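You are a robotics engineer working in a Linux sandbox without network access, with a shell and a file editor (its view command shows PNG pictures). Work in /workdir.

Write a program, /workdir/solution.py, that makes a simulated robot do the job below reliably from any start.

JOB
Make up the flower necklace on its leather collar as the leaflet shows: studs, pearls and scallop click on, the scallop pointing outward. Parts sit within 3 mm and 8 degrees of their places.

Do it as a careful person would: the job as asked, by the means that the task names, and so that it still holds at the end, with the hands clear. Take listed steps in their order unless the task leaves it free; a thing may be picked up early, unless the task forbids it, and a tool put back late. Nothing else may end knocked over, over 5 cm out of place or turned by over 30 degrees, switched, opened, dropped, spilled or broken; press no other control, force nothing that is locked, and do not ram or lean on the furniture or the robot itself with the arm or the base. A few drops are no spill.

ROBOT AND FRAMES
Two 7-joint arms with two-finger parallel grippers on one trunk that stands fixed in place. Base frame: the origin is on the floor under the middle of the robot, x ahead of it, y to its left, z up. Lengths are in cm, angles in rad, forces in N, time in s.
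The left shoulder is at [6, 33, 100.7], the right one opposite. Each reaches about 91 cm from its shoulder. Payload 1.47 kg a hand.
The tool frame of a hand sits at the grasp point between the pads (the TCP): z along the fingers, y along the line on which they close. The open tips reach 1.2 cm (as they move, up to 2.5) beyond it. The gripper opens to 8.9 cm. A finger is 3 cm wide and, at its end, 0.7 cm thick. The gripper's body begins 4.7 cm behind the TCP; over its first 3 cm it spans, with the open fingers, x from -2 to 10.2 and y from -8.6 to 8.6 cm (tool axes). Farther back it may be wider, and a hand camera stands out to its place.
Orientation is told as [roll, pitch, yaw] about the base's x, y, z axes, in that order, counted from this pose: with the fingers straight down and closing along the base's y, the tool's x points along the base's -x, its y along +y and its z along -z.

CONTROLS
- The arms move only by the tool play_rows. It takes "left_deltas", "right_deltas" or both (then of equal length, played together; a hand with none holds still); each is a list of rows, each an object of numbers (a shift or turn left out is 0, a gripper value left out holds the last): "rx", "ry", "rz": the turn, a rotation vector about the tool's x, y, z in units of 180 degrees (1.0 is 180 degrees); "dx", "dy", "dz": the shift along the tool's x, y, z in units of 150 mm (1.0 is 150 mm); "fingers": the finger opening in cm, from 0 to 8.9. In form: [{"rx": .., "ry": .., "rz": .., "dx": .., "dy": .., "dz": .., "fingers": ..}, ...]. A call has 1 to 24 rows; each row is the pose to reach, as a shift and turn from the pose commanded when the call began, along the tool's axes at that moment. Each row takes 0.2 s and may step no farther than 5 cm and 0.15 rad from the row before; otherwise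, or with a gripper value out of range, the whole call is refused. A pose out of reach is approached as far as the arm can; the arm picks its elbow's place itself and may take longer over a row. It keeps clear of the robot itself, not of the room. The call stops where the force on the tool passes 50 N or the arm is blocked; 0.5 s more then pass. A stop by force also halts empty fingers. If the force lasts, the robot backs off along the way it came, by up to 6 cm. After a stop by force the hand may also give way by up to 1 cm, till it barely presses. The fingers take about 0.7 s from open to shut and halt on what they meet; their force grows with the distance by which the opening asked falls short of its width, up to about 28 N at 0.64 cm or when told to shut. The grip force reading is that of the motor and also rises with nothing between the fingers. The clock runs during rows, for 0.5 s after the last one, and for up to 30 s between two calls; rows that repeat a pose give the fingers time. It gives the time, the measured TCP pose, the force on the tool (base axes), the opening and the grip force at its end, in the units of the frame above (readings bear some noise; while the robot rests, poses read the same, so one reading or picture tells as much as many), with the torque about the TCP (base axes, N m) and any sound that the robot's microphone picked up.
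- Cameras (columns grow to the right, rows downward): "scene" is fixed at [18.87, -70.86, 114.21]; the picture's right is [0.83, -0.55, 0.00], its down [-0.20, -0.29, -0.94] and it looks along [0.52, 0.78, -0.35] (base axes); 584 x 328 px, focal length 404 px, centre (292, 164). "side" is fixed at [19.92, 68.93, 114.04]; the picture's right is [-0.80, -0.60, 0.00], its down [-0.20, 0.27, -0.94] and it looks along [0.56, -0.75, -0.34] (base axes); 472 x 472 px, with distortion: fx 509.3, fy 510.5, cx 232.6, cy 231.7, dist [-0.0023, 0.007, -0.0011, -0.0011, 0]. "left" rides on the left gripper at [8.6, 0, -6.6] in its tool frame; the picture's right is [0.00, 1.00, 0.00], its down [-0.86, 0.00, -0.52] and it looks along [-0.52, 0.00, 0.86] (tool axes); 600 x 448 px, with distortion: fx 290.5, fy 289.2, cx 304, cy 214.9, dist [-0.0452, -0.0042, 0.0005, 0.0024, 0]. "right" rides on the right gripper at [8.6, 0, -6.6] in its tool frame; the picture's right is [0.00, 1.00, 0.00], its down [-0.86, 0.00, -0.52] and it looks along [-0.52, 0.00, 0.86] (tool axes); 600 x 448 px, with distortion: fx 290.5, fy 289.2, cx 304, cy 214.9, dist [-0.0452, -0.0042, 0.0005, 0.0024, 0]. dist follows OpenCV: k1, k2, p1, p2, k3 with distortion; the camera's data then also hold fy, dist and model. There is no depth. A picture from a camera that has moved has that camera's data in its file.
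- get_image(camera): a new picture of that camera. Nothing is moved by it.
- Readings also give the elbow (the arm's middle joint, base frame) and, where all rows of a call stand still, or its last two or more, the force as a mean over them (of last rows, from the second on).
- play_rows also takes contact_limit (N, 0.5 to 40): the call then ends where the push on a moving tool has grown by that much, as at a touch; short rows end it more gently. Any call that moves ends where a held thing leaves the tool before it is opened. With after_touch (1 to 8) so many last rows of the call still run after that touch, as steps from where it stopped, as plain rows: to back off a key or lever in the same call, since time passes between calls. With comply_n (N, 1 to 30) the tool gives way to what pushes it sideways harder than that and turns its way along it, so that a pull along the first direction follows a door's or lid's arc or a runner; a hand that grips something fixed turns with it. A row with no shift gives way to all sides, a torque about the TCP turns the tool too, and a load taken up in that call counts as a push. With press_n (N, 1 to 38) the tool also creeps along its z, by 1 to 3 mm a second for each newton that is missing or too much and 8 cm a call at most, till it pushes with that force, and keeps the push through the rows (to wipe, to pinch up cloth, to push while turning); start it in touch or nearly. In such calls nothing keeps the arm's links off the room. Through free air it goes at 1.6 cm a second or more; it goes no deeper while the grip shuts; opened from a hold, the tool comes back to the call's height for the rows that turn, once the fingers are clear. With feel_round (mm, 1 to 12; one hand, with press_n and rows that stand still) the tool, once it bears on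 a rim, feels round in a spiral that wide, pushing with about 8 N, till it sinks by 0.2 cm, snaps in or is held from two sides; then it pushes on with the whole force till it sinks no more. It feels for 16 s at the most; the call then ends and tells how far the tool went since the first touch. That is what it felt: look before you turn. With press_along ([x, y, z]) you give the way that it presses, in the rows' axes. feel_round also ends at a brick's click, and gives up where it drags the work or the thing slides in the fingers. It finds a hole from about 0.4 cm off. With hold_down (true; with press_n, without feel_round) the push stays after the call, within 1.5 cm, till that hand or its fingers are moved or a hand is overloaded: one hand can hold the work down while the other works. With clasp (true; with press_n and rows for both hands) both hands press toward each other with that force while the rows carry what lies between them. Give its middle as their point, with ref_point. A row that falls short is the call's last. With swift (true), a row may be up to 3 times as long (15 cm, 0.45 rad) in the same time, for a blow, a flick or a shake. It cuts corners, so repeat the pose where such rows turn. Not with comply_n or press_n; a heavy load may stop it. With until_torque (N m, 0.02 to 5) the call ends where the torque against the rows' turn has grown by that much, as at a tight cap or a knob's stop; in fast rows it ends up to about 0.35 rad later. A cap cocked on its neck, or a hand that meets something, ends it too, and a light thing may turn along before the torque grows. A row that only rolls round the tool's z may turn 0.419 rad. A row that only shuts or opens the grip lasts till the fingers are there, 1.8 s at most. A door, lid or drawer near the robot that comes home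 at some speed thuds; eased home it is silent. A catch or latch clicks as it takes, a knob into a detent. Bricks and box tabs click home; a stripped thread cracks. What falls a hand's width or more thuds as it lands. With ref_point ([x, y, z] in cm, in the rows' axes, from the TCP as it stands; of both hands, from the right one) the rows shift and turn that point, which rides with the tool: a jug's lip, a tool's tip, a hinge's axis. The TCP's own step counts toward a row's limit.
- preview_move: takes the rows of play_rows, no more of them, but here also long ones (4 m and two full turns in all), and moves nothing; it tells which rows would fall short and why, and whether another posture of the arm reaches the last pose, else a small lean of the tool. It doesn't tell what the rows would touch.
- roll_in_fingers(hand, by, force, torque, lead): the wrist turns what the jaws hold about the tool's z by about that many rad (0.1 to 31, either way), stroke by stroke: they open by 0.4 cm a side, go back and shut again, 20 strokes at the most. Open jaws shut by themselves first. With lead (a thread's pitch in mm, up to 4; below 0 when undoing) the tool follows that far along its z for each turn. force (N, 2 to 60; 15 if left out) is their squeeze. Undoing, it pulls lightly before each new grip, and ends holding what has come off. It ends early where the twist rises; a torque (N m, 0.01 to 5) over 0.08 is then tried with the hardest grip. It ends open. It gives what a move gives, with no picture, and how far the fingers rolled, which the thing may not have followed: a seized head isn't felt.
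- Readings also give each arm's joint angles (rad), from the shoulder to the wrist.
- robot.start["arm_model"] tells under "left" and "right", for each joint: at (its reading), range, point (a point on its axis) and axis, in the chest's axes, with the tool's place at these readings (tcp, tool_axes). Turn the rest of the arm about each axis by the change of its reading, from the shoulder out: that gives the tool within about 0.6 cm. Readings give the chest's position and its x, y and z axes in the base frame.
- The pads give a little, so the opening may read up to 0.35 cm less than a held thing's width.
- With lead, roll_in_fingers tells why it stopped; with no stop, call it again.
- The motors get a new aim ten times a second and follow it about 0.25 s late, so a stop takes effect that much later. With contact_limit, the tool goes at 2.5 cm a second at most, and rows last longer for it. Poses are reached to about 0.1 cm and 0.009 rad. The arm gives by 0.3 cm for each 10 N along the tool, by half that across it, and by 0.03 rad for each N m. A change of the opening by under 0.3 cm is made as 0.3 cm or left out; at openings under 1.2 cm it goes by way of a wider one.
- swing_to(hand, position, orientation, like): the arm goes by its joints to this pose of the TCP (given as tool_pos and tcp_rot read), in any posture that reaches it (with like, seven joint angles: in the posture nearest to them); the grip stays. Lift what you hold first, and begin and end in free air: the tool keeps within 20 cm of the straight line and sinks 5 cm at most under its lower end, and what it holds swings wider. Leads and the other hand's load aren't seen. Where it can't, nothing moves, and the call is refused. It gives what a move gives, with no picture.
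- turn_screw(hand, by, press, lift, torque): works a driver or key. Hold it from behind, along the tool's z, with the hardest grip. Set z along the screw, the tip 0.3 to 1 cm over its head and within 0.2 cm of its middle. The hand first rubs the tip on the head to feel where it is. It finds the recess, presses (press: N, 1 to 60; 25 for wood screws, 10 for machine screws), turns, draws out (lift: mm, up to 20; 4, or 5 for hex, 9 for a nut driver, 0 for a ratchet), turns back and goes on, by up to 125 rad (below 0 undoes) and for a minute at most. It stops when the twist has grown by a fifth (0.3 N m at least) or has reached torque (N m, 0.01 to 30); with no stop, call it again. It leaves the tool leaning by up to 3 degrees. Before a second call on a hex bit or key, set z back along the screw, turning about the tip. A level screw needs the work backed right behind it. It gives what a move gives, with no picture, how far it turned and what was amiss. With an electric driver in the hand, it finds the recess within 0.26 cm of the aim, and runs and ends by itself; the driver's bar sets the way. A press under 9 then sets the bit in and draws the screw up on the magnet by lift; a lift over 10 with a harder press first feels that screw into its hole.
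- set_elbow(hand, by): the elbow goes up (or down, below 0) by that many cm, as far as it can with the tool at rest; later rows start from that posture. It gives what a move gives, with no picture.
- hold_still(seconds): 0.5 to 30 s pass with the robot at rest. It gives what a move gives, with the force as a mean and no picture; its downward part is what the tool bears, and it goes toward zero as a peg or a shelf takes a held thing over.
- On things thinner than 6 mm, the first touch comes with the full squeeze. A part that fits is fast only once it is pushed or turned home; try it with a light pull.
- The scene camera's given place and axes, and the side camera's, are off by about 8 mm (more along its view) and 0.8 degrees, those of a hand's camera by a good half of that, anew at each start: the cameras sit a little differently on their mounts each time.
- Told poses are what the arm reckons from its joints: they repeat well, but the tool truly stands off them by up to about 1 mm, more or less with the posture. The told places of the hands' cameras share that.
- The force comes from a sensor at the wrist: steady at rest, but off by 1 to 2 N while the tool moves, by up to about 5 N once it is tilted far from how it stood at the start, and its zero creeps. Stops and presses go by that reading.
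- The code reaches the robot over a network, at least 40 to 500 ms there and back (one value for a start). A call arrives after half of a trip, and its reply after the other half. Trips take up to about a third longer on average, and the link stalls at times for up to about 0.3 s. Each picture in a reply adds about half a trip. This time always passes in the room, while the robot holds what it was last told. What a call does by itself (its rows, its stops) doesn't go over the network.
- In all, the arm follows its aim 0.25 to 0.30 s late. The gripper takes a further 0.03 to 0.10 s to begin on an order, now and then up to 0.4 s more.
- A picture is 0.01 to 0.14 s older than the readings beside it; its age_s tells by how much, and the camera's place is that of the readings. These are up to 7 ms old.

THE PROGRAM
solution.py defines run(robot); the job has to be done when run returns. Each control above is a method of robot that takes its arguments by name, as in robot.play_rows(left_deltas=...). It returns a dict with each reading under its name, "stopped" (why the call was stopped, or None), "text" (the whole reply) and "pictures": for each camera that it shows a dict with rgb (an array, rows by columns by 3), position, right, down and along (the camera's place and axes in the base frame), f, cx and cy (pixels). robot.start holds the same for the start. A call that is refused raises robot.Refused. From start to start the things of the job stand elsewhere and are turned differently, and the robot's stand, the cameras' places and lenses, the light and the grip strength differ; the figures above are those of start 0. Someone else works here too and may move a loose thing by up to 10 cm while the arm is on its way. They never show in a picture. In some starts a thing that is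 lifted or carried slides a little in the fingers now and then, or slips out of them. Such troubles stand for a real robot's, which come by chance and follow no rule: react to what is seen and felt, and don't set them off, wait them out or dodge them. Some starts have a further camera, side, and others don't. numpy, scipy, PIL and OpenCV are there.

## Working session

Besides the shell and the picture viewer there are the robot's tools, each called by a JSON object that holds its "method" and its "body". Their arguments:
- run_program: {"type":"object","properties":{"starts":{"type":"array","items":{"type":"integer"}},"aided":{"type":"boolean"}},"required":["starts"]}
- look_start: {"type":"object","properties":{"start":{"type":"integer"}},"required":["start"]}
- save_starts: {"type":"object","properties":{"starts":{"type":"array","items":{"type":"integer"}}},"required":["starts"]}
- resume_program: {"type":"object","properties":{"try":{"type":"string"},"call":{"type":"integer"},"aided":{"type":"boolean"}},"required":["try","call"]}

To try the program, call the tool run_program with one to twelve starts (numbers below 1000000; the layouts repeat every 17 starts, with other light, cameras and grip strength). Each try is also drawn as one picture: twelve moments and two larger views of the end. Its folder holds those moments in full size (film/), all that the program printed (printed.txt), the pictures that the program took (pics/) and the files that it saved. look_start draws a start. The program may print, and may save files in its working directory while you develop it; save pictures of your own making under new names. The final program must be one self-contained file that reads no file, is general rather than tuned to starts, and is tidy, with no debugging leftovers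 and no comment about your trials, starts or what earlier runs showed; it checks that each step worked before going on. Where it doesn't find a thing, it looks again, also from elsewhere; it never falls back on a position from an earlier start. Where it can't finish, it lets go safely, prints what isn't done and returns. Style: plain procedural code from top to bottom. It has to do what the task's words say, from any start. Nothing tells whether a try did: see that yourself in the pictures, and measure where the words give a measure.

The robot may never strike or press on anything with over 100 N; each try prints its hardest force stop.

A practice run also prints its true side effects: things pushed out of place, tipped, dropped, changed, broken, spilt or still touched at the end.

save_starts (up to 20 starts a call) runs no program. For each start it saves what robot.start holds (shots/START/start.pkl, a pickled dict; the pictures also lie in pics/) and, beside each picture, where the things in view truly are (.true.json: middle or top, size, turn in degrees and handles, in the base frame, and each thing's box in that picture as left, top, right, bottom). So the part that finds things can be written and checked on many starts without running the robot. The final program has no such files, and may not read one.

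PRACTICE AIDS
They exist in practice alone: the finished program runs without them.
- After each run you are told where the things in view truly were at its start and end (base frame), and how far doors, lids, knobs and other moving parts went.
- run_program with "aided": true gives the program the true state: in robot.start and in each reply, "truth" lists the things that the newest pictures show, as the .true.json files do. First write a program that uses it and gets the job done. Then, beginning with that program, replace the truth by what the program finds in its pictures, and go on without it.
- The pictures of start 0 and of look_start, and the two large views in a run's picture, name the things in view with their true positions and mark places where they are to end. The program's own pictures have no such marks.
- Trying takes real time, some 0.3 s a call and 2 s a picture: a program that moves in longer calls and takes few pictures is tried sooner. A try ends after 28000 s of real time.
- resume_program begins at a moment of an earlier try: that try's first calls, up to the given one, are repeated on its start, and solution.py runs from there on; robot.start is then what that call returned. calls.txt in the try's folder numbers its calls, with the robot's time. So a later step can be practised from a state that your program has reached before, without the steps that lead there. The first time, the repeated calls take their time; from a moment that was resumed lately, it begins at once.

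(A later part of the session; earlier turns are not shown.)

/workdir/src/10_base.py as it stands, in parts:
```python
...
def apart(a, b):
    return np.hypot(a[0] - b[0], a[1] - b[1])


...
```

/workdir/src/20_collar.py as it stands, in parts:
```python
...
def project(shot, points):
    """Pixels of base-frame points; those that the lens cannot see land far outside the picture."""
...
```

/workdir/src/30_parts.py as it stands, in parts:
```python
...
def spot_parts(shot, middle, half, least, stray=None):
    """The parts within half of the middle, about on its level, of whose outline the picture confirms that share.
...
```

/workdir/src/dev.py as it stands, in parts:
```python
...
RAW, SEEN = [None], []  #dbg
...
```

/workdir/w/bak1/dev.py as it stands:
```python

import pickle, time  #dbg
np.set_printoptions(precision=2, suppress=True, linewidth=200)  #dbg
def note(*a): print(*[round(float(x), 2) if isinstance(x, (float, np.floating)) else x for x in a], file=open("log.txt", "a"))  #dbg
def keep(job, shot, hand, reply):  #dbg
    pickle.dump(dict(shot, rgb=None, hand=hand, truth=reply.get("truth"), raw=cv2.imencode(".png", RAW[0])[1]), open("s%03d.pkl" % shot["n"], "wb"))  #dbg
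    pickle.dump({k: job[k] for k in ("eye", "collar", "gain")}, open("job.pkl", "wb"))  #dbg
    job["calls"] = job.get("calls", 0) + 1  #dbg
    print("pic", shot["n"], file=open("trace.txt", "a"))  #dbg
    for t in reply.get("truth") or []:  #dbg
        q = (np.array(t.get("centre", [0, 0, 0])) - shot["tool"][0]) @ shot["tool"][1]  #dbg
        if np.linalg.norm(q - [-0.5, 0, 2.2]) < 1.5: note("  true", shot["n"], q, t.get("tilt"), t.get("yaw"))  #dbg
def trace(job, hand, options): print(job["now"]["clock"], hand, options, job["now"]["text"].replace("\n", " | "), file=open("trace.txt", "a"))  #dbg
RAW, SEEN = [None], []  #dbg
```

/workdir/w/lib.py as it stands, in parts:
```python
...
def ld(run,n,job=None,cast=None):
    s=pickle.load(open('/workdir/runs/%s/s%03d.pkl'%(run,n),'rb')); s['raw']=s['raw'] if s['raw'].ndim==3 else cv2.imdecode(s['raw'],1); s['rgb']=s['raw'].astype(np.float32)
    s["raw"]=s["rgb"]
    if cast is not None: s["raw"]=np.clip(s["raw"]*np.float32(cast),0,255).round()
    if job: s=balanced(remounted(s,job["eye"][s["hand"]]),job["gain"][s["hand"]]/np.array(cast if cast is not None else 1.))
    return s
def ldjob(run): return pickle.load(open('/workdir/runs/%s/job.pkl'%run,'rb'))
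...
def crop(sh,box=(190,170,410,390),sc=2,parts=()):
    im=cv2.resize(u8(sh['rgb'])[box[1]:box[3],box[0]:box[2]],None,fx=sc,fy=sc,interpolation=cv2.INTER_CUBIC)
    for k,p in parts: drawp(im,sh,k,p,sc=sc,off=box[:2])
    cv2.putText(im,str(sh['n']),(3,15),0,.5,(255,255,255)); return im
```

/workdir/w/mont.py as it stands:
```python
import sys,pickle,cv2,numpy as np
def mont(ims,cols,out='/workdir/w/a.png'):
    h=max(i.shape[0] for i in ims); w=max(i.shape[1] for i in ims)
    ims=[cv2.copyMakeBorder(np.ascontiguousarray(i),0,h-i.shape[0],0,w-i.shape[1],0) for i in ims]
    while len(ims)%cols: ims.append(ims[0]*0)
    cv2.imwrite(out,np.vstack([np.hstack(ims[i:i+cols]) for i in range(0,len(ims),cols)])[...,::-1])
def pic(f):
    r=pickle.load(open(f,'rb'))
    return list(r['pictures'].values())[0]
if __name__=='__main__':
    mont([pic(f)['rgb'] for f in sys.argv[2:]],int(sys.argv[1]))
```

{"method": "run_program", "body": {"starts": [2036,2037,2038,2039,2040,2041,2042,2043], "aided": true}}

```text
start 2036: the program ran to its end; ended at 1050 s after 590 calls; force stops 0; side effects: none; picture: runs/026_start2036/film.png
truly, at the start (base frame, cm): resin flower middle [71.0, 27.5, 75.2], turned -98.0 degrees; resin flower middle [73.1, -26.8, 75.2], turned -73.0 degrees; resin flower middle [63.2, 22.1, 75.2], turned -64.0 degrees; resin flower middle [78.8, 32.9, 75.2], turned -47.0 degrees; resin flower middle [59.1, -39.5, 75.2], turned -22.0 degrees; turquoise stud middle [64.9, 34.7, 75.5], turned -98.0 degrees; turquoise stud middle [70.2, 21.1, 75.5], turned -98.0 degrees; turquoise stud middle [59.1, -26.7, 75.5], turned -90.0 degrees; turquoise stud middle [66.1, -33.1, 75.5], turned -90.0 degrees; turquoise stud middle [73.1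, -33.2, 75.5], turned -90.0 degrees; pearl middle [64.1, 28.4, 75.4], turned -98.0 degrees; pearl middle [71.9, 33.8, 75.4], turned -98.0 degrees; pearl middle [77.1, 20.2, 75.4], turned -98.0 degrees; pearl middle [59.1, -33.1, 75.4], turned -90.0 degrees; pearl middle [66.1, -26.7, 75.4], turned -90.0 degrees; pearl middle [73.1, -39.6, 75.4], turned -90.0 degrees
truly, at the end (base frame, cm): resin flower middle [67.5, -2.9, 76.0], turned -91.0 degrees; resin flower middle [69.2, -7.9, 76.0], turned -91.0 degrees; resin flower middle [69.4, 2.0, 76.0], turned -91.0 degrees; resin flower middle [73.7, 4.6, 76.0], turned -91.0 degrees; resin flower middle [73.5, -10.6, 76.0], turned 29.0 degrees; turquoise stud middle [69.4, 2.0, 77.2], turned -122.0 degrees; turquoise stud middle [73.7, 4.6, 77.2], turned -144.0 degrees; turquoise stud middle [67.5, -2.9, 77.2], turned -89.0 degrees; turquoise stud middle [69.2, -7.9, 77.2], turned -69.0 degrees; turquoise stud middle [73.4, -10.6, 77.2], turned -84.0 degrees; pearl middle [65.1, 0.7, 76.3], turned -138.0 degrees; pearl middle [70.0, 5.6, 76.3], turned -40.0 degrees; pearl middle [77.0, 3.8, 76.3], turned -134.0 degrees; pearl middle [69.7, -11.4, 76.3], turned 154.0 degrees; pearl middle [65.0, -6.4, 76.3], turned -47.0 degrees; pearl middle [62.2, -12.6, 75.8], turned -14.0 degrees
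Not done: the pearl at (5.2, -6.9) on the collar is not in place; the scallop at (-8.1, 0.0) on the collar is not in place.

start 2037: the program ran to its end; ended at 1951 s after 1192 calls; force stops 0; side effects: none; picture: runs/026_start2037/film.png
truly, at the start (base frame, cm): resin flower middle [67.5, 26.7, 75.2], turned -100.0 degrees; resin flower middle [76.7, -32.8, 75.2], turned -97.0 degrees; resin flower middle [59.4, 21.7, 75.2], turned -66.0 degrees; resin flower middle [75.5, 31.8, 75.2], turned -49.0 degrees; resin flower middle [58.7, -38.7, 75.2], turned -46.0 degrees; turquoise stud middle [61.7, 34.3, 75.5], turned -100.0 degrees; turquoise stud middle [66.3, 20.4, 75.5], turned -100.0 degrees; turquoise stud middle [64.0, -27.1, 75.5], turned -114.0 degrees; turquoise stud middle [67.7, -35.8, 75.5], turned -114.0 degrees; turquoise stud middle [74.1, -38.7, 75.5], turned -114.0 degrees; pearl middle [60.6, 28.0, 75.4], turned -100.0 degrees; pearl middle [68.6, 33.0, 75.4], turned -100.0 degrees; pearl middle [73.2, 19.2, 75.4], turned -100.0 degrees; pearl middle [61.3, -32.9, 75.4], turned -114.0 degrees; pearl middle [70.4, -30.0, 75.4], turned -114.0 degrees; pearl middle [71.5, -44.5, 75.4], turned -114.0 degrees
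truly, at the end (base frame, cm): resin flower middle [67.4, -3.0, 76.0], turned -89.0 degrees; resin flower middle [69.2, -7.9, 76.0], turned -30.0 degrees; resin flower middle [69.2, 1.9, 76.0], turned -89.0 degrees; resin flower middle [73.6, 4.6, 76.0], turned -150.0 degrees; resin flower middle [73.5, -10.6, 76.0], turned 30.0 degrees; turquoise stud middle [69.2, 1.9, 77.2], turned -125.0 degrees; turquoise stud middle [73.5, 4.6, 77.2], turned -109.0 degrees; turquoise stud middle [67.4, -3.0, 77.2], turned -94.0 degrees; turquoise stud middle [73.5, -10.6, 77.2], turned -100.0 degrees; turquoise stud middle [69.2, -8.0, 77.2], turned -142.0 degrees; pearl middle [60.6, 28.0, 75.4], turned -100.0 degrees; pearl middle [62.0, 7.0, 75.8], turned -155.0 degrees; pearl middle [73.2, 19.2, 75.4], turned -100.0 degrees; pearl middle [61.3, -32.9, 75.4], turned -114.0 degrees; pearl middle [70.4, -30.0, 75.4], turned -114.0 degrees; pearl middle [71.5, -44.5, 75.4], turned -114.0 degrees
Not done: the pearl at (5.2, 6.9) on the collar is not in place; the pearl at (-1.9, 8.5) on the collar is not in place; the pearl at (-6.7, 3.6) on the collar is not in place; the pearl at (-6.7, -3.6) on the collar is not in place; the pearl at (-1.9, -8.5) on the collar is not in place; the pearl at (5.2, -6.9) on the collar is not in place; the scallop at (-8.1, 0.0) on the collar is not in place.

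start 2038: the program ran to its end; ended at 1154 s after 581 calls; force stops 0; side effects: none; picture: runs/026_start2038/film.png
truly, at the start (base frame, cm): resin flower middle [73.5, 29.1, 75.2], turned -65.0 degrees; resin flower middle [75.7, -27.2, 75.2], turned -54.0 degrees; resin flower middle [69.9, 20.3, 75.2], turned -31.0 degrees; resin flower middle [77.2, 37.8, 75.2], turned -14.0 degrees; resin flower middle [66.5, -43.8, 75.2], turned -3.0 degrees; turquoise stud middle [64.5, 31.9, 75.5], turned -65.0 degrees; turquoise stud middle [76.2, 23.3, 75.5], turned -65.0 degrees; turquoise stud middle [62.4, -31.7, 75.5], turned -71.0 degrees; turquoise stud middle [71.1, -35.5, 75.5], turned -71.0 degrees; turquoise stud middle [77.7, -33.3, 75.5], turned -71.0 degrees; pearl middle [67.2, 26.1, 75.4], turned -65.0 degrees; pearl middle [70.8, 34.9, 75.4], turned -65.0 degrees; pearl middle [82.6, 26.2, 75.4], turned -65.0 degrees; pearl middle [64.4, -37.8, 75.4], turned -71.0 degrees; pearl middle [69.0, -29.4, 75.4], turned -71.0 degrees; pearl middle [79.8, -39.3, 75.4], turned -71.0 degrees
truly, at the end (base frame, cm): resin flower middle [67.3, -2.9, 76.0], turned 150.0 degrees; resin flower middle [69.2, -7.9, 76.0], turned -30.0 degrees; resin flower middle [69.2, 2.0, 76.0], turned -90.0 degrees; resin flower middle [73.5, 4.7, 76.0], turned -90.0 degrees; resin flower middle [73.5, -10.6, 76.0], turned 89.0 degrees; turquoise stud middle [69.2, 2.0, 77.2], turned -156.0 degrees; turquoise stud middle [73.5, 4.7, 77.2], turned -81.0 degrees; turquoise stud middle [69.1, -7.9, 77.2], turned -56.0 degrees; turquoise stud middle [73.5, -10.6, 77.2], turned -56.0 degrees; turquoise stud middle [67.3, -2.9, 77.2], turned -48.0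 degrees; pearl middle [64.9, 0.6, 76.3], turned -112.0 degrees; pearl middle [69.8, 5.5, 76.3], turned -6.0 degrees; pearl middle [76.8, 3.9, 76.3], turned -119.0 degrees; pearl middle [69.8, -11.4, 76.3], turned -125.0 degrees; pearl middle [64.9, -6.5, 76.3], turned -17.0 degrees; pearl middle [76.8, -9.8, 76.3], turned -5.0 degrees
The necklace is made up.

start 2039: the program ran to its end; ended at 989 s after 526 calls; force stops 0; side effects: none; picture: runs/026_start2039/film.png
truly, at the start (base frame, cm): resin flower middle [66.5, 27.4, 75.2], turned -105.0 degrees; resin flower middle [72.8, -27.4, 75.2], turned -57.0 degrees; resin flower middle [58.1, 23.0, 75.2], turned -71.0 degrees; resin flower middle [75.0, 31.7, 75.2], turned -54.0 degrees; resin flower middle [62.9, -43.5, 75.2], turned -6.0 degrees; turquoise stud middle [61.4, 35.3, 75.5], turned -105.0 degrees; turquoise stud middle [64.9, 21.2, 75.5], turned -105.0 degrees; turquoise stud middle [59.4, -31.2, 75.5], turned -74.0 degrees; turquoise stud middle [67.9, -35.5, 75.5], turned -74.0 degrees; turquoise stud middle [74.6, -33.5, 75.5], turned -74.0 degrees; pearl middle [59.8, 29.2, 75.4], turned -105.0 degrees; pearl middle [68.2, 33.5, 75.4], turned -105.0 degrees; pearl middle [71.7, 19.4, 75.4], turned -105.0 degrees; pearl middle [61.1, -37.4, 75.4], turned -74.0 degrees; pearl middle [66.1, -29.3, 75.4], turned -74.0 degrees; pearl middle [76.3, -39.7, 75.4], turned -74.0 degrees
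truly, at the end (base frame, cm): resin flower middle [67.5, -3.2, 76.0], turned -89.0 degrees; resin flower middle [69.3, -8.0, 76.0], turned -29.0 degrees; resin flower middle [69.2, 1.8, 76.0], turned -149.0 degrees; resin flower middle [73.4, 4.6, 76.0], turned -89.0 degrees; resin flower middle [73.6, -10.7, 76.0], turned 90.0 degrees; turquoise stud middle [69.1, 1.8, 77.2], turned -121.0 degrees; turquoise stud middle [73.4, 4.5, 77.2], turned -118.0 degrees; turquoise stud middle [69.3, -8.1, 77.2], turned -44.0 degrees; turquoise stud middle [67.4, -3.2, 77.2], turned -132.0 degrees; turquoise stud middle [73.6, -10.7, 77.2], turned -58.0 degrees; pearl middle [69.7, 5.4, 76.3], turned -44.0 degrees; pearl middle [76.7, 3.8, 76.3], turned 165.0 degrees; pearl middle [64.9, 0.4, 76.3], turned -141.0 degrees; pearl middle [76.9, -9.9, 76.3], turned -7.0 degrees; pearl middle [65.0, -6.8, 76.3], turned -20.0 degrees; pearl middle [69.9, -11.6, 76.3], turned -126.0 degrees
The necklace is made up.

start 2040: the program ran to its end; ended at 1058 s after 533 calls; force stops 0; side effects: none; picture: runs/026_start2040/film.png
truly, at the start (base frame, cm): resin flower middle [66.4, 28.0, 75.2], turned -97.0 degrees; resin flower middle [72.3, -23.7, 75.2], turned -68.0 degrees; resin flower middle [58.6, 22.6, 75.2], turned -63.0 degrees; resin flower middle [74.1, 33.4, 75.2], turned -46.0 degrees; resin flower middle [59.5, -37.7, 75.2], turned -17.0 degrees; turquoise stud middle [60.2, 35.3, 75.5], turned -97.0 degrees; turquoise stud middle [65.5, 21.7, 75.5], turned -97.0 degrees; turquoise stud middle [58.4, -25.0, 75.5], turned -85.0 degrees; turquoise stud middle [65.9, -30.7, 75.5], turned -85.0 degrees; turquoise stud middle [72.9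, -30.1, 75.5], turned -85.0 degrees; pearl middle [59.4, 28.9, 75.4], turned -97.0 degrees; pearl middle [67.2, 34.3, 75.4], turned -97.0 degrees; pearl middle [72.5, 20.7, 75.4], turned -97.0 degrees; pearl middle [59.0, -31.3, 75.4], turned -85.0 degrees; pearl middle [65.4, -24.3, 75.4], turned -85.0 degrees; pearl middle [73.5, -36.5, 75.4], turned -85.0 degrees
truly, at the end (base frame, cm): resin flower middle [67.4, -3.1, 76.0], turned -90.0 degrees; resin flower middle [69.1, -7.9, 76.0], turned -150.0 degrees; resin flower middle [69.2, 1.9, 76.0], turned 90.0 degrees; resin flower middle [73.5, 4.6, 76.0], turned -89.0 degrees; resin flower middle [73.4, -10.7, 76.0], turned 30.0 degrees; turquoise stud middle [69.2, 1.9, 77.2], turned -123.0 degrees; turquoise stud middle [73.5, 4.6, 77.2], turned -113.0 degrees; turquoise stud middle [67.3, -3.0, 77.2], turned -65.0 degrees; turquoise stud middle [69.1, -8.0, 77.2], turned -62.0 degrees; turquoise stud middle [73.4, -10.7, 77.2], turned -62.0 degrees; pearl middle [64.9, 0.6, 76.3], turned -142.0 degrees; pearl middle [69.8, 5.5, 76.3], turned -39.0 degrees; pearl middle [76.8, 3.8, 76.3], turned -150.0 degrees; pearl middle [76.7, -9.9, 76.3], turned -116.0 degrees; pearl middle [64.9, -6.6, 76.3], turned -32.0 degrees; pearl middle [69.7, -11.5, 76.3], turned -144.0 degrees
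The necklace is made up.

start 2041: the program ran to its end; ended at 1721 s after 784 calls; force stops 0; side effects: none; picture: runs/026_start2041/film.png
truly, at the start (base frame, cm): resin flower middle [68.7, 25.4, 75.2], turned -101.0 degrees; resin flower middle [76.0, -26.5, 75.2], turned -51.0 degrees; resin flower middle [60.6, 20.5, 75.2], turned -67.0 degrees; resin flower middle [76.8, 30.3, 75.2], turned -50.0 degrees; resin flower middle [67.9, -43.6, 75.2], turned 0.0 degrees; turquoise stud middle [63.1, 33.1, 75.5], turned -101.0 degrees; turquoise stud middle [67.5, 19.2, 75.5], turned -101.0 degrees; turquoise stud middle [63.0, -31.8, 75.5], turned -68.0 degrees; turquoise stud middle [71.9, -35.0, 75.5], turned -68.0 degrees; turquoise stud middle [78.4, -32.4, 75.5], turned -68.0 degrees; pearl middle [61.9, 26.8, 75.4], turned -101.0 degrees; pearl middle [70.0, 31.7, 75.4], turned -101.0 degrees; pearl middle [74.3, 17.8, 75.4], turned -101.0 degrees; pearl middle [65.5, -37.7, 75.4], turned -68.0 degrees; pearl middle [69.5, -29.1, 75.4], turned -68.0 degrees; pearl middle [80.8, -38.3, 75.4], turned -68.0 degrees
truly, at the end (base frame, cm): resin flower middle [67.3, -3.0, 76.0], turned -90.0 degrees; resin flower middle [69.1, -7.9, 76.0], turned -30.0 degrees; resin flower middle [69.1, 2.0, 76.0], turned -90.0 degrees; resin flower middle [73.5, 4.6, 76.0], turned -87.0 degrees; resin flower middle [73.3, -10.7, 76.0], turned 89.0 degrees; turquoise stud middle [69.1, 1.9, 77.2], turned 59.0 degrees; turquoise stud middle [73.5, 4.6, 77.2], turned -125.0 degrees; turquoise stud middle [67.3, -3.0, 77.2], turned 86.0 degrees; turquoise stud middle [73.3, -10.6, 77.2], turned -53.0 degrees; turquoise stud middle [69.0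, -7.9, 77.2], turned -38.0 degrees; pearl middle [63.3, 11.3, 74.6], turned -65.0 degrees; pearl middle [76.8, 3.8, 76.3], turned -169.0 degrees; pearl middle [69.8, 5.5, 76.3], turned -27.0 degrees; pearl middle [64.8, -6.5, 76.3], turned -9.0 degrees; pearl middle [64.9, 0.6, 76.3], turned -6.0 degrees; pearl middle [69.6, -11.5, 76.3], turned -169.0 degrees
Not done: the pearl at (5.2, -6.9) on the collar is not in place; the scallop at (-8.1, 0.0) on the collar is not in place.

start 2042: the program ran to its end; ended at 1728 s after 777 calls; force stops 0; side effects: none; picture: runs/026_start2042/film.png
truly, at the start (base frame, cm): resin flower middle [68.6, 27.7, 75.2], turned -90.0 degrees; resin flower middle [76.9, -26.1, 75.2], turned -67.0 degrees; resin flower middle [61.6, 21.2, 75.2], turned -56.0 degrees; resin flower middle [75.5, 34.1, 75.2], turned -39.0 degrees; resin flower middle [64.4, -40.3, 75.2], turned -16.0 degrees; turquoise stud middle [61.5, 34.0, 75.5], turned -90.0 degrees; turquoise stud middle [68.6, 21.3, 75.5], turned -90.0 degrees; turquoise stud middle [63.0, -27.6, 75.5], turned -84.0 degrees; turquoise stud middle [70.7, -33.2, 75.5], turned -84.0 degrees; turquoise stud middle [77.6, -32.4, 75.5], turned -84.0 degrees; pearl middle [61.6, 27.6, 75.4], turned -90.0 degrees; pearl middle [68.5, 34.1, 75.4], turned -90.0 degrees; pearl middle [75.6, 21.3, 75.4], turned -90.0 degrees; pearl middle [63.7, -33.9, 75.4], turned -84.0 degrees; pearl middle [70.0, -26.8, 75.4], turned -84.0 degrees; pearl middle [78.3, -38.8, 75.4], turned -84.0 degrees
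truly, at the end (base frame, cm): resin flower middle [67.4, -3.1, 76.0], turned -89.0 degrees; resin flower middle [69.3, -8.1, 76.0], turned -90.0 degrees; resin flower middle [69.1, 1.8, 76.0], turned -90.0 degrees; resin flower middle [73.5, 4.5, 76.0], turned -33.0 degrees; resin flower middle [73.6, -10.7, 76.0], turned 31.0 degrees; turquoise stud middle [69.2, 1.9, 77.2], turned -160.0 degrees; turquoise stud middle [73.5, 4.6, 77.2], turned -103.0 degrees; turquoise stud middle [69.3, -8.0, 77.2], turned -79.0 degrees; turquoise stud middle [67.4, -3.1, 77.2], turned 146.0 degrees; turquoise stud middle [73.6, -10.6, 77.2], turned -76.0 degrees; pearl middle [69.8, 5.4, 76.3], turned -66.0 degrees; pearl middle [62.3, 6.8, 75.8], turned 74.0 degrees; pearl middle [76.8, 3.9, 76.3], turned -142.0 degrees; pearl middle [65.0, -6.7, 76.3], turned -31.0 degrees; pearl middle [64.9, 0.5, 76.3], turned -50.0 degrees; pearl middle [69.9, -11.6, 76.3], turned -135.0 degrees
Not done: the pearl at (5.2, -6.9) on the collar is not in place; the scallop at (-8.1, 0.0) on the collar is not in place.

start 2043: the program ran to its end; ended at 2136 s after 1118 calls; force stops 0; side effects: none; picture: runs/026_start2043/film.png
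truly, at the start (base frame, cm): resin flower middle [75.9, 24.4, 75.2], turned -88.0 degrees; resin flower middle [77.6, -28.3, 75.2], turned -90.0 degrees; resin flower middle [69.1, 17.8, 75.2], turned -54.0 degrees; resin flower middle [82.6, 31.1, 75.2], turned -37.0 degrees; resin flower middle [60.6, -36.6, 75.2], turned -39.0 degrees; turquoise stud middle [68.6, 30.6, 75.5], turned -88.0 degrees; turquoise stud middle [76.1, 18.1, 75.5], turned -88.0 degrees; turquoise stud middle [64.2, -24.3, 75.5], turned -107.0 degrees; turquoise stud middle [69.1, -32.5, 75.5], turned -107.0 degrees; turquoise stud middle [75.8, -34.5, 75.5], turned -107.0 degrees; pearl middle [68.9, 24.2, 75.4], turned -88.0 degrees; pearl middle [75.6, 30.8, 75.4], turned -88.0 degrees; pearl middle [83.1, 18.3, 75.4], turned -88.0 degrees; pearl middle [62.4, -30.5, 75.4], turned -107.0 degrees; pearl middle [70.9, -26.3, 75.4], turned -107.0 degrees; pearl middle [74.0, -40.6, 75.4], turned -107.0 degrees
truly, at the end (base frame, cm): resin flower middle [67.4, -3.0, 76.0], turned -90.0 degrees; resin flower middle [69.3, -8.0, 76.0], turned -90.0 degrees; resin flower middle [69.2, 1.9, 76.0], turned -90.0 degrees; resin flower middle [73.6, 4.6, 76.0], turned -90.0 degrees; resin flower middle [73.5, -10.6, 76.0], turned 31.0 degrees; turquoise stud middle [73.6, 4.6, 77.2], turned -104.0 degrees; turquoise stud middle [72.7, 11.6, 74.7], turned -180.0 degrees; turquoise stud middle [69.2, 2.0, 77.2], turned -107.0 degrees; turquoise stud middle [69.2, -7.9, 77.2], turned -87.0 degrees; turquoise stud middle [73.5, -10.6, 77.2], turned -92.0 degrees; pearl middle [68.9, 24.2, 75.4], turned -88.0 degrees; pearl middle [75.6, 30.8, 75.4], turned -88.0 degrees; pearl middle [83.1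, 18.3, 75.4], turned -88.0 degrees; pearl middle [62.4, -30.5, 75.4], turned -107.0 degrees; pearl middle [70.9, -26.3, 75.4], turned -107.0 degrees; pearl middle [74.0, -40.6, 75.4], turned -107.0 degrees
Not done: the stud at (-4.3, 0.0) on the collar is not in place; the pearl at (5.2, 6.9) on the collar is not in place; the pearl at (-1.9, 8.5) on the collar is not in place; the pearl at (-6.7, 3.6) on the collar is not in place; the pearl at (-6.7, -3.6) on the collar is not in place; the pearl at (-1.9, -8.5) on the collar is not in place; the pearl at (5.2, -6.9) on the collar is not in place; the scallop at (-8.1, 0.0) on the collar is not in place.
```

```bash
cd /workdir/runs; for s in 2036 2038 2039 2040; do echo "## $s"; grep -E "^(DROP|rests|ASIDE|=====.*\) [1-9])" 026_start$s/log.txt | cut -c1-130; done
```

```text
## 2036
DROP stud 0.6 [73.16  6.17 80.59]
===== ('stud', (1.87, 7.66, 0.9, 0.0), 1.45) 1 337.1
rests [0. 0.] 0.77 [76.3   6.14 75.95]
===== ('pearl', (5.19, 6.88, 0.0, 0.0), 0.55) 1 472.4
===== ('pearl', (5.19, 6.88, 0.0, 0.0), 0.55) 2 475.1
rests [0. 0.] 0.89 [77.14 20.11 75.48]
DROP pearl 2.5 [ 69.75 -11.31  81.36]
===== ('pearl', (-1.87, -8.54, 0.0, 0.0), 0.55) 1 671.0
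rests [107.  15.] 0.74 [ 68.92 -18.23  74.56]
ASIDE pearl [ 68.92 -18.23  73.89   0.26] [-1.44  1.79] 0.43 0.43
===== ('pearl', (-1.87, -8.54, 0.0, 0.0), 0.55) 2 718.7
rests [77. 30.] 0.82 [ 61.92 -12.83  75.86]
ASIDE pearl [ 61.92 -12.83  75.19   0.52] [ 2.09 -1.22] 0.29 0.29
===== ('pearl', (-1.87, -8.54, 0.0, 0.0), 0.55) 3 760.6
rests [90. 15.] 0.81 [ 62.07 -12.87  75.81]
ASIDE pearl [ 62.07 -12.87  75.14   0.26] [ 1.83 -1.22] 0.29 0.29
===== ('pearl', (-1.87, -8.54, 0.0, 0.0), 0.55) 4 802.2
rests [107. 195.] 0.81 [ 62.01 -12.88  75.77]
ASIDE pearl [ 62.01 -12.88  75.1    3.4 ] [0.26 0.26] 1.15 -0.25
===== ('pearl', (-1.87, -8.54, 0.0, 0.0), 0.55) 5 840.8
rests [0. 0.] 0.88 [ 59.13 -33.13  75.37]
===== ('pearl', (5.19, -6.88, 0.0, 0.0), 0.55) 1 901.2
===== ('pearl', (5.19, -6.88, 0.0, 0.0), 0.55) 2 903.3
===== ('pearl', (5.19, -6.88, 0.0, 0.0), 0.55) 3 905.4
===== ('pearl', (5.19, -6.88, 0.0, 0.0), 0.55) 4 907.1
===== ('pearl', (5.19, -6.88, 0.0, 0.0), 0.55) 5 916.2
===== ('pearl', (5.19, -6.88, 0.0, 0.0), 0.55) 6 918.7
===== ('pearl', (5.19, -6.88, 0.0, 0.0), 0.55) 7 921.1
===== ('pearl', (5.19, -6.88, 0.0, 0.0), 0.55) 8 923.3
rests [ 90. 285.] 0.21 [88.79 13.59 75.85]
===== ('pearl', (5.19, -6.88, 0.0, 0.0), 0.55) 9 942.8
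rests [ 90. 285.] 0.25 [88.33 11.98 76.13]
===== ('pearl', (5.19, -6.88, 0.0, 0.0), 0.55) 10 962.0
===== ('pearl', (5.19, -6.88, 0.0, 0.0), 0.55) 11 964.8
===== ('pearl', (5.19, -6.88, 0.0, 0.0), 0.55) 12 978.6
rests [135. 180.] 0.29 [ 59.17 -15.49  74.76]
===== ('pearl', (5.19, -6.88, 0.0, 0.0), 0.55) 13 1005.2
rests [135.   0.] 0.28 [ 60.06 -15.48  74.82]
===== ('pearl', (5.19, -6.88, 0.0, 0.0), 0.55) 14 1025.6
===== ('pearl', (5.19, -6.88, 0.0, 0.0), 0.55) 15 1036.0
## 2038
DROP red flower 1.5 [67.61 -2.49 80.49]
===== ('red flower', (-4.3, 0.0, 0.0, 1.5707963267948966), 1.45) 1 187.0
===== ('red flower', (-4.3, 0.0, 0.0, 1.5707963267948966), 1.45) 2 201.0
===== ('red flower', (-4.3, 0.0, 0.0, 1.5707963267948966), 1.45) 3 206.0
ASIDE red flower [67.77  0.12 75.77 -0.05] [ 0.61 -0.05] 0.68 0.68
===== ('red flower', (-4.3, 0.0, 0.0, 1.5707963267948966), 1.45) 4 233.8
===== ('yellow flower', (1.87, -7.66, 0.0, 1.5707963267948966), 1.45) 1 308.7
===== ('yellow flower', (1.87, -7.66, 0.0, 1.5707963267948966), 1.45) 2 312.8
DROP stud 2.5 [ 64.22 -24.45  81.43]
===== ('stud', (-2.49, -4.955, 0.9, 0.0), 1.45) 1 426.7
rests [0. 0.] 0.81 [ 63.27 -28.05  75.49]
DROP stud 1.5 [67.96  7.53 81.42]
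===== ('stud', (-2.49, 4.955, 0.9, 0.0), 1.45) 1 558.3
rests [90. 90.] 0.59 [68.37 11.1  74.68]
ASIDE stud [68.37 11.1  74.01  1.57] [0.   1.14] 0.29 0.29
===== ('stud', (-2.49, 4.955, 0.9, 0.0), 1.45) 2 583.8
rests [90. 90.] 0.58 [68.38 11.12 74.7 ]
ASIDE stud [68.38 11.12 74.03  1.57] [-1.57 -0.44] 0.8 0.8
===== ('stud', (-2.49, 4.955, 0.9, 0.0), 1.45) 3 622.3
rests [ 90. 285.] 0.57 [67.96 13.91 74.73]
ASIDE stud [67.96 13.91 74.06  4.97] [ 1.44 -0.83] 0.58 0.58
===== ('stud', (-2.49, 4.955, 0.9, 0.0), 1.45) 4 665.1
rests [ 90. 150.] 0.65 [62.    6.86 75.91]
ASIDE stud [62.    6.86 75.24  2.62] [-0.52 -0.52] 1.15 -0.25
===== ('stud', (-2.49, 4.955, 0.9, 0.0), 1.45) 5 708.2
rests [0. 0.] 0.82 [62.1   7.06 75.93]
## 2039
DROP stud 2.5 [ 68.77 -14.74  81.42]
===== ('stud', (-2.49, -4.955, 0.9, 0.0), 1.45) 1 317.2
rests [0. 0.] 0.69 [ 59.37 -31.17  75.54]
DROP stud 0.6 [66.36 13.57 81.35]
===== ('stud', (-2.49, 4.955, 0.9, 0.0), 1.45) 1 439.9
rests [0. 0.] 0.83 [66.72 14.19 74.65]
rests [0. 0.] 0.76 [ 73.21 -20.91  74.68]
DROP pearl 1.5 [72.88 16.9  81.5 ]
===== ('pearl', (5.19, 6.88, 0.0, 0.0), 0.55) 1 579.2
rests [ 77. 150.] 0.84 [82.59 22.81 74.67]
ASIDE pearl [82.59 22.81 74.    2.62] [-0.52 -0.43] 0.43 0.43
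===== ('pearl', (5.19, 6.88, 0.0, 0.0), 0.55) 2 620.8
rests [ 77. 150.] 0.88 [62.07  7.15 75.85]
ASIDE pearl [62.07  7.15 75.18  2.62] [-0.52 -0.52] 1.15 -0.19
===== ('pearl', (5.19, 6.88, 0.0, 0.0), 0.55) 3 662.8
rests [0. 0.] 0.92 [62.04  7.14 75.85]
## 2040
DROP yellow flower 1.5 [74.04 16.2  80.72]
===== ('yellow flower', (1.87, 7.66, 0.0, 1.5707963267948966), 1.45) 1 124.6
===== ('yellow flower', (1.87, 7.66, 0.0, 1.5707963267948966), 1.45) 2 149.0
DROP white flower 1.5 [62.25 15.88 80.61]
===== ('white flower', (-2.49, 4.955, 0.0, 1.5707963267948966), 1.45) 1 208.1
DROP white flower 0.6 [69.45 -7.9  80.82]
===== ('white flower', (-2.49, -4.955, 0.0, 1.5707963267948966), 1.45) 1 311.8
===== ('white flower', (-2.49, -4.955, 0.0, 1.5707963267948966), 1.45) 2 321.8
===== ('white flower', (-2.49, -4.955, 0.0, 1.5707963267948966), 1.45) 3 334.5
ASIDE white flower [69.44 -9.26 75.76 -0.14] [1.43 0.87] 0.36 0.36
===== ('white flower', (-2.49, -4.955, 0.0, 1.5707963267948966), 1.45) 4 366.9
DROP pearl 0.6 [ 62.53 -16.49  81.56]
===== ('pearl', (-6.745, -3.6, 0.0, 0.0), 0.55) 1 842.4
rests [0. 0.] 0.91 [ 65.51 -24.34  75.6 ]
```

```bash
cd /workdir/runs; awk '/4 802.2/,/8 923.3/' 026_start2036/log.txt | grep -v "^plan\|^collar\|line up\|^down\|^press\|  true" | cut -c1-150 | head -70
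```

```text
===== ('pearl', (-1.87, -8.54, 0.0, 0.0), 0.55) 4 802.2
  tipped 120 pearl [62.0, -12.8, 75.8] 103 -103.0
upright 0.79 0.86
  tipped 121 pearl [62.0, -12.8, 75.8] 103 -103.0
  tipped 122 pearl [62.0, -12.8, 75.8] 103 -103.0
rests [107. 195.] 0.81 [ 62.01 -12.88  75.77]
ASIDE pearl [ 62.01 -12.88  75.1    3.4 ] [0.26 0.26] 1.15 -0.25
touch True 0.24 [ 0.4 -0.4  0.3]
grip 1.33 28.0 [ 0.   0.1 -0.4] 0.01
===== ('pearl', (-1.87, -8.54, 0.0, 0.0), 0.55) 5 840.8
upright 0.89 0.78
rests [0. 0.] 0.88 [ 59.13 -33.13  75.37]
at [ 59.16 -33.13  74.81  -0.  ] 1.0 -0.8
touch True 0.08 [ 0.  -0.4  0.2]
grip 1.33 27.6 [-0.1 -0.6  0. ] 0.04
held [-0.6   0.03  2.83 -0.92] [ 0.01 -0.02  0.    0.  ] 0.87
sits pearl [-0.07  0.03  0.05] 0.0
===== ('pearl', (5.19, -6.88, 0.0, 0.0), 0.55) 0 897.3
not there
===== ('pearl', (5.19, -6.88, 0.0, 0.0), 0.55) 1 901.2
not there
===== ('pearl', (5.19, -6.88, 0.0, 0.0), 0.55) 2 903.3
not there
===== ('pearl', (5.19, -6.88, 0.0, 0.0), 0.55) 3 905.4
not there
===== ('pearl', (5.19, -6.88, 0.0, 0.0), 0.55) 4 907.1
not there
===== ('pearl', (5.19, -6.88, 0.0, 0.0), 0.55) 5 916.2
not there
===== ('pearl', (5.19, -6.88, 0.0, 0.0), 0.55) 6 918.7
not there
===== ('pearl', (5.19, -6.88, 0.0, 0.0), 0.55) 7 921.1
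not there
===== ('pearl', (5.19, -6.88, 0.0, 0.0), 0.55) 8 923.3
```

```bash
cd /workdir/runs; for s in 2037 2041 2042 2043; do echo "## $s"; grep -E "^(DROP|rests|ASIDE|=====.*\) [1-9])" 026_start$s/log.txt | sed -E "s/===== \('([a-z ]+)', \(([-0-9.]+), ([-0-9.]+),.*\) ([0-9]+) /== \1 \2 \3 #\4 /" | awk '/^==/{printf "\n%s | ",$0;next}{printf "%s | ",$0}' | tr -s ' ' | cut -c1-170; echo; done
```

```text
## 2037

== yellow flower 1.87 7.66 #1 88.4 | 
== yellow flower 1.87 7.66 #2 92.3 | DROP white flower 0.6 [ 71.05 -13.28 80.57] | 
== white flower -2.49 -4.955 #1 219.1 | DROP stud 0.6 [ 73.6 -28.27 80.57] | 
== stud 1.87 -7.66 #1 311.5 | rests [0. 0.] 0.8 [ 67.68 -35.77 75.5 ] | 
== stud -2.49 -4.955 #1 388.2 | rests [ 90. 285.] 0.72 [ 68.5 -10.49 76.35] | ASIDE stud [ 68.5 -10.49 75.68 4.97] [1.83 0.34] 0.8 0.8 | 
== stud -2.49 -4.955 #2 430.5 | rests [ 90. 195.] 0.58 [ 61.89 -12.98 75.92] | ASIDE stud [ 61.89 -12.98 75.25 3.4 ] [0.26 0.26] 1.15 -0.25 | 
== stud -2.49 -4.955 #3 479.2 | rests [0. 0.] 0.78 [ 61.99 -12.72 75.9 ] | DROP pearl 2.5 [76.29 5.47 81.46] | 
== pearl 5.19 6.88 #1 690.4 | rests [0. 0.] 0.56 [74.93 9.14 75.99] | 
== pearl 5.19 6.88 #2 774.2 | rests [0. 0.] 0.58 [61.89 7.07 75.99] | 
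== pearl 5.19 6.88 #3 854.8 | rests [0. 0.] 0.62 [61.92 7.12 75.97] | 
== pearl 5.19 6.88 #4 937.4 | rests [0. 0.] 0.61 [61.89 7.12 76.01] | 
== pearl 5.19 6.88 #5 1022.6 | rests [0. 0.] 0.62 [61.96 7.1 75.98] | 
== pearl 5.19 6.88 #6 1107.1 | rests [0. 0.] 0.58 [61.97 7.15 75.99] | 
== pearl 5.19 6.88 #7 1190.0 | rests [0. 0.] 0.6 [61.9 7.17 75.98] | 
== pearl 5.19 6.88 #8 1276.4 | rests [0. 0.] 0.58 [61.95 7.08 76.02] | 
== pearl 5.19 6.88 #9 1357.9 | rests [0. 0.] 0.61 [61.98 7.12 75.98] | 
== pearl 5.19 6.88 #10 1442.1 | rests [0. 0.] 0.61 [62.02 7.1 76.01] | 
== pearl 5.19 6.88 #11 1527.0 | rests [0. 0.] 0.61 [61.94 7.06 75.98] | 
== pearl 5.19 6.88 #12 1610.9 | rests [0. 0.] 0.59 [62.04 7.1 76.03] | 
== pearl 5.19 6.88 #13 1694.2 | rests [0. 0.] 0.59 [61.98 7.09 76.03] | 
== pearl 5.19 6.88 #14 1776.2 | rests [0. 0.] 0.63 [61.98 7.05 76.03] | 
== pearl 5.19 6.88 #15 1860.1 | rests [0. 0.] 0.61 [62.01 7.06 75.99] | 

## 2041
DROP stud 1.5 [ 64.99 -23.49 81.43] | 
== stud -2.49 -4.955 #1 370.5 | rests [0. 0.] 0.82 [ 78.49 -32.36 75.45] | DROP stud 1.5 [70.12 13.39 80.59] | 
== stud 1.87 7.66 #1 468.5 | rests [0. 0.] 0.83 [67.61 19.14 75.53] | rests [0. 0.] 0.84 [76.47 12.12 74.77] | 
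== stud -2.49 4.955 #1 630.3 | rests [0. 0.] 0.82 [62. 6.94 76. ] | rests [ 90. 135.] 0.56 [ 57.33 -25.38 74.66] | ASIDE stud [ 57.33 -25.38 73.99 2.36] [-0.79 0.34] 0.29
== stud -4.3 0.0 #1 745.2 | rests [ 90. 210.] 0.61 [ 62.11 -13.11 75.93] | ASIDE stud [ 62.11 -13.11 75.26 3.67] [0.52 0.52] 1.15 -0.25 | 
== stud -4.3 0.0 #2 790.8 | rests [0. 0.] 0.83 [ 62.31 -12.9 75.92] | DROP pearl 0.6 [65.73 16.03 81.45] | 
== pearl -1.87 8.54 #1 933.0 | rests [0. 0.] 0.88 [74.5 17.81 75.6 ] | DROP pearl 2.5 [63.75 6.91 81.46] | 
== pearl -6.745 3.6 #1 1027.5 | rests [135. 225.] 0.73 [63.37 11.28 74.67] | ASIDE pearl [63.37 11.28 74. 3.93] [ 0.79 -0.43] 0.29 0.29 | 
== pearl -6.745 3.6 #2 1054.9 | rests [135. 225.] 0.74 [63.37 11.29 74.67] | ASIDE pearl [63.37 11.29 74. 3.93] [ 0.79 -0.43] 0.36 0.36 | 
== pearl -6.745 3.6 #3 1083.0 | rests [135. 225.] 0.72 [63.38 11.28 74.68] | ASIDE pearl [63.38 11.28 74.01 3.93] [-0.79 -2. ] 0.29 0.29 | 
== pearl -6.745 3.6 #4 1111.9 | rests [0. 0.] 0.89 [ 69.55 -29.08 75.46] | DROP pearl 1.5 [ 73.83 -21.49 81.4 ] | 
== pearl -1.87 -8.54 #1 1262.3 | rests [ 77. 255.] 0.83 [ 76.58 -18.58 74.62] | ASIDE pearl [ 76.58 -18.58 73.95 4.45] [1.31 0.34] 0.68 0.68 | 
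== pearl -1.87 -8.54 #2 1307.4 | rests [ 77. 210.] 0.91 [ 62.01 -12.92 75.85] | ASIDE pearl [ 62.01 -12.92 75.18 3.67] [0.52 0.52] 1.15 -0.19 | 
== pearl -1.87 -8.54 #3 1364.2 | rests [0. 0.] 0.93 [ 62.02 -12.99 75.87] | rests [135. 225.] 0.74 [63.37 11.3 74.69] | ASIDE pearl [63.37 11.3 74.02 3.93] [ 0.79 -0.43] 
== pearl 5.19 -6.88 #1 1530.8 | 
== pearl 5.19 -6.88 #2 1533.7 | 
== pearl 5.19 -6.88 #3 1567.5 | 
== pearl 5.19 -6.88 #4 1578.8 | 
== pearl 5.19 -6.88 #5 1582.3 | 
== pearl 5.19 -6.88 #6 1600.5 | 
== pearl 5.19 -6.88 #7 1612.3 | 
== pearl 5.19 -6.88 #8 1624.7 | 
== pearl 5.19 -6.88 #9 1637.1 | 
== pearl 5.19 -6.88 #10 1664.0 | 
== pearl 5.19 -6.88 #11 1667.1 | 
== pearl 5.19 -6.88 #12 1670.4 | 
== pearl 5.19 -6.88 #13 1675.7 | 
== pearl 5.19 -6.88 #14 1688.4 | 
== pearl 5.19 -6.88 #15 1700.2 | 

## 2042
DROP yellow flower 1.5 [73.75 5.02 80.54] | 
== yellow flower 1.87 7.66 #1 129.6 | 
== yellow flower 1.87 7.66 #2 137.3 | 
== yellow flower 1.87 7.66 #3 177.9 | DROP stud 1.5 [ 71.19 -27.83 80.66] | 
== stud 1.87 -7.66 #1 399.6 | rests [0. 0.] 0.81 [ 77.61 -32.49 75.5 ] | 
== stud -2.49 -4.955 #1 461.9 | rests [0. 0.] 0.81 [ 63.01 -27.66 75.5 ] | DROP stud 1.5 [63.86 23.29 81.37] | 
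== stud -2.49 4.955 #1 605.2 | rests [ 90. 255.] 0.56 [68.47 13.25 74.62] | ASIDE stud [68.47 13.25 73.95 4.45] [ 1.31 -0.44] 0.43 0.43 | 
== stud -2.49 4.955 #2 651.3 | rests [ 90. 150.] 0.63 [61.69 6.9 75.82] | ASIDE stud [61.69 6.9 75.15 2.62] [-0.52 -0.52] 1.15 -0.25 | 
== stud -2.49 4.955 #3 700.5 | rests [0. 0.] 0.79 [61.81 6.88 75.78] | 
== stud -4.3 0.0 #1 769.4 | rests [ 90. 255.] 0.58 [ 71.11 -26.63 75.5 ] | ASIDE stud [ 71.11 -26.63 74.83 4.45] [-0.39 -1.36] 0.5 0.5 | 
== stud -4.3 0.0 #2 842.9 | rests [ 90. 195.] 0.67 [ 62.11 -13.37 75.9 ] | ASIDE stud [ 62.11 -13.37 75.23 3.4 ] [0.26 0.26] 1.15 -0.25 | 
== stud -4.3 0.0 #3 888.9 | rests [0. 0.] 0.81 [ 62.26 -13.26 75.93] | DROP pearl 2.5 [68.95 18.16 81.37] | 
== pearl -1.87 8.54 #1 1041.8 | rests [135. 30.] 0.84 [68.32 25.09 75.34] | ASIDE pearl [68.32 25.09 74.67 0.52] [-0.92 1.26] 0.29 0.29 | 
== pearl -1.87 8.54 #2 1092.8 | rests [135. 150.] 0.88 [61.57 6.98 75.74] | ASIDE pearl [61.57 6.98 75.07 2.62] [-0.52 -0.52] 1.15 -0.25 | 
== pearl -1.87 8.54 #3 1140.7 | rests [0. 0.] 0.89 [61.45 27.74 75.34] | rests [107. 300.] 0.74 [59.91 8.18 75.8 ] | ASIDE pearl [59.91 8.18 75.13 5.24] [ 0.52 -2.01] 0.2
== pearl -6.745 3.6 #1 1259.9 | rests [107. 165.] 0.8 [61.75 6.9 75.74] | ASIDE pearl [61.75 6.9 75.07 2.88] [-0.26 -0.26] 1.15 -0.25 | 
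== pearl -6.745 3.6 #2 1305.7 | rests [0. 0.] 0.91 [ 69.64 -26.07 75.48] | 
== pearl 5.19 -6.88 #1 1470.9 | 
== pearl 5.19 -6.88 #2 1482.1 | rests [ 90. 270.] 0.22 [ 88.88 -27.15 75.95] | 
== pearl 5.19 -6.88 #3 1506.3 | 
== pearl 5.19 -6.88 #4 1509.5 | rests [ 90. 345.] 0.21 [ 88.57 -26.57 76.56] | 
== pearl 5.19 -6.88 #5 1531.9 | 
== pearl 5.19 -6.88 #6 1535.7 | 
== pearl 5.19 -6.88 #7 1539.4 | rests [90. 75.] 0.26 [ 88.26 -33.33 74.81] | 
== pearl 5.19 -6.88 #8 1563.4 | 
== pearl 5.19 -6.88 #9 1566.4 | rests [ 90. 180.] 0.23 [ 89.93 -27.36 77.31] | 
== pearl 5.19 -6.88 #10 1590.4 | 
== pearl 5.19 -6.88 #11 1594.6 | rests [135. 210.] 0.22 [ 90.06 -27.4 76.36] | 
== pearl 5.19 -6.88 #12 1618.0 | rests [90. 75.] 0.26 [ 89.52 -33.74 74.89] | 
== pearl 5.19 -6.88 #13 1641.6 | 
== pearl 5.19 -6.88 #14 1644.4 | rests [135. 195.] 0.22 [ 90.68 -27.26 76.42] | 
== pearl 5.19 -6.88 #15 1668.2 | 

## 2043
DROP white flower 1.5 [ 75.63 -22.42 80.6 ] | 
== white flower -2.49 -4.955 #1 214.3 | DROP stud 0.6 [69.15 26.83 80.61] | 
== stud 1.87 7.66 #1 392.3 | rests [0. 0.] 0.75 [71.45 36.63 74.71] | DROP stud 2.5 [68.98 2.08 81.42] | 
== stud -2.49 4.955 #1 472.1 | rests [ 90. 270.] 0.55 [72.67 11.54 74.69] | ASIDE stud [72.67 11.54 74.02 4.71] [ 0. -2.01] 0.29 0.29 | 
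== stud -2.49 4.955 #2 497.8 | rests [ 90. 270.] 0.54 [72.65 11.53 74.7 ] | ASIDE stud [72.65 11.53 74.03 4.71] [ 0. -2.01] 0.22 0.22 | 
== stud -2.49 4.955 #3 523.4 | rests [ 90. 270.] 0.55 [72.64 11.54 74.68] | ASIDE stud [72.64 11.54 74.01 4.71] [ 0. -2.01] 0.43 0.43 | 
== stud -2.49 4.955 #4 550.2 | rests [0. 0.] 0.72 [ 64.29 -24.38 75.59] | rests [ 90. 270.] 0.57 [72.66 11.52 74.72] | ASIDE stud [72.66 11.52 74.05 4.71] [ 0. -2.01] 0.3
== stud -4.3 0.0 #1 654.1 | rests [ 90. 270.] 0.55 [72.65 11.53 74.72] | ASIDE stud [72.65 11.53 74.05 4.71] [ 0. -2.01] 0.29 0.29 | 
== stud -4.3 0.0 #2 752.9 | rests [ 90. 270.] 0.55 [72.66 11.52 74.73] | ASIDE stud [72.66 11.52 74.06 4.71] [ 0. -2.01] 0.29 0.29 | 
== stud -4.3 0.0 #3 852.3 | rests [ 90. 270.] 0.56 [72.64 11.53 74.7 ] | ASIDE stud [72.64 11.53 74.03 4.71] [ 0. -2.01] 0.29 0.29 | 
== stud -4.3 0.0 #4 949.6 | rests [ 90. 270.] 0.55 [72.66 11.53 74.71] | ASIDE stud [72.66 11.53 74.04 4.71] [ 0. -2.01] 0.36 0.36 | 
== stud -4.3 0.0 #5 1048.5 | rests [ 90. 270.] 0.55 [72.64 11.53 74.71] | ASIDE stud [72.64 11.53 74.04 4.71] [ 0. -2.01] 0.15 0.15 | 
== stud -4.3 0.0 #6 1144.5 | rests [ 90. 270.] 0.53 [72.63 11.52 74.73] | ASIDE stud [72.63 11.52 74.06 4.71] [ 0. -2.01] 0.36 0.36 | 
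== stud -4.3 0.0 #7 1241.6 | rests [ 90. 270.] 0.56 [72.66 11.56 74.71] | ASIDE stud [72.66 11.56 74.04 4.71] [ 0. -2.01] 0.29 0.29 | 
== stud -4.3 0.0 #8 1340.6 | rests [ 90. 270.] 0.55 [72.65 11.53 74.7 ] | ASIDE stud [72.65 11.53 74.03 4.71] [ 0.13 -1.87] 0.29 0.29 | 
== stud -4.3 0.0 #9 1437.4 | rests [ 90. 270.] 0.54 [72.64 11.53 74.7 ] | ASIDE stud [72.64 11.53 74.03 4.71] [ 0. -2.01] 0.29 0.29 | 
== stud -4.3 0.0 #10 1535.8 | rests [ 90. 270.] 0.57 [72.67 11.54 74.7 ] | ASIDE stud [72.67 11.54 74.03 4.71] [ 0. -2.01] 0.15 0.15 | 
== stud -4.3 0.0 #11 1632.9 | rests [ 90. 270.] 0.54 [72.64 11.52 74.7 ] | ASIDE stud [72.64 11.52 74.03 4.71] [ 0.13 -1.87] 0.36 0.36 | 
== stud -4.3 0.0 #12 1734.5 | rests [ 90. 270.] 0.57 [72.66 11.53 74.68] | ASIDE stud [72.66 11.53 74.01 4.71] [ 0. -2.01] 0.22 0.22 | 
== stud -4.3 0.0 #13 1832.4 | rests [ 90. 270.] 0.54 [72.64 11.53 74.68] | ASIDE stud [72.64 11.53 74.01 4.71] [ 0. -2.01] 0.36 0.36 | 
== stud -4.3 0.0 #14 1932.1 | rests [ 90. 270.] 0.55 [72.65 11.52 74.7 ] | ASIDE stud [72.65 11.52 74.03 4.71] [ 0. -2.01] 0.29 0.29 | 
== stud -4.3 0.0 #15 2030.1 | rests [ 90. 270.] 0.54 [72.65 11.53 74.73] | ASIDE stud [72.65 11.53 74.06 4.71] [ 0. -2.01] 0.36 0.36 | 
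```

```bash
cd /workdir/runs; grep "tipped" 026_start2037/log.txt | tail -2; grep -n "tipped" 026_start2036/log.txt | tail -2;  grep "tipped" 026_start2042/log.txt | tail -2; cd ../w; cat > v1.py <<'P'
from lib import *
ims=[]
for run,c,ns in (('026_start2036',[62.2,-12.6,75.8],range(121,200)),('026_start2042',[62.3,6.8,75.8],range(175,260)),('026_start2037',[62,7,75.8],range(150,170))):
    job=ldjob(run); row=[]
    for n in ns:
        if not os.path.exists('/workdir/runs/%s/s%03d.pkl'%(run,n)): break
        sh=ld(run,n,job); p=project(sh,np.array(c)).astype(int); h=40
        if not (h<p[0]<600-h and h<p[1]<448-h) or apart(sh['place'],c)>8: continue
        SEEN.clear(); got=spot_parts(sh,np.r_[c[:2],75.2],2,0.63,'pearl'); print(run[-4:],n,[(k,round(float(b),2),round(s,2)) for k,f,b,s in SEEN],[k for k,_ in got])
        row.append(crop(sh,(p[0]-h,p[1]-h,p[0]+h,p[1]+h),2))
        if len(row)==7: break
    ims.append(np.hstack(row+[row[0]*0]*(7-len(row))))
cv2.imwrite('a.png',np.vstack(ims)[...,::-1])
P
python3 v1.py
```

```text
  tipped 361 pearl [76.8, 3.8, 77.1] 178 -155.0
  tipped 362 pearl [62.0, 7.0, 75.8] 180 -155.0
382:  tipped 121 pearl [62.0, -12.8, 75.8] 103 -103.0
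383:  tipped 122 pearl [62.0, -12.8, 75.8] 103 -103.0
  tipped 217 resin flower [73.5, 4.5, 76.0] 180 -33.0
  tipped 218 resin flower [73.5, 4.5, 76.0] 180 -33.0
2036 121 [('pearl', 0.94, np.float64(0.68))] ['pearl']
2036 122 [('pearl', 0.93, np.float64(0.7))] ['pearl']
2036 123 [('pearl', 0.94, np.float64(1.0))] ['pearl']
2036 150 [('pearl', 0.94, np.float64(1.0))] ['pearl']
2036 153 [('pearl', 0.94, np.float64(1.0))] ['pearl']
2036 155 [('pearl', 0.93, np.float64(1.0))] ['pearl']
2036 156 [('pearl', 0.94, np.float64(1.0))] ['pearl']Traceback (most recent call last):
  File "/workdir/w/v1.py", line 12, in <module>
    ims.append(np.hstack(row+[row[0]*0]*(7-len(row))))
                              ~~~^^^
IndexError: list index out of range
```

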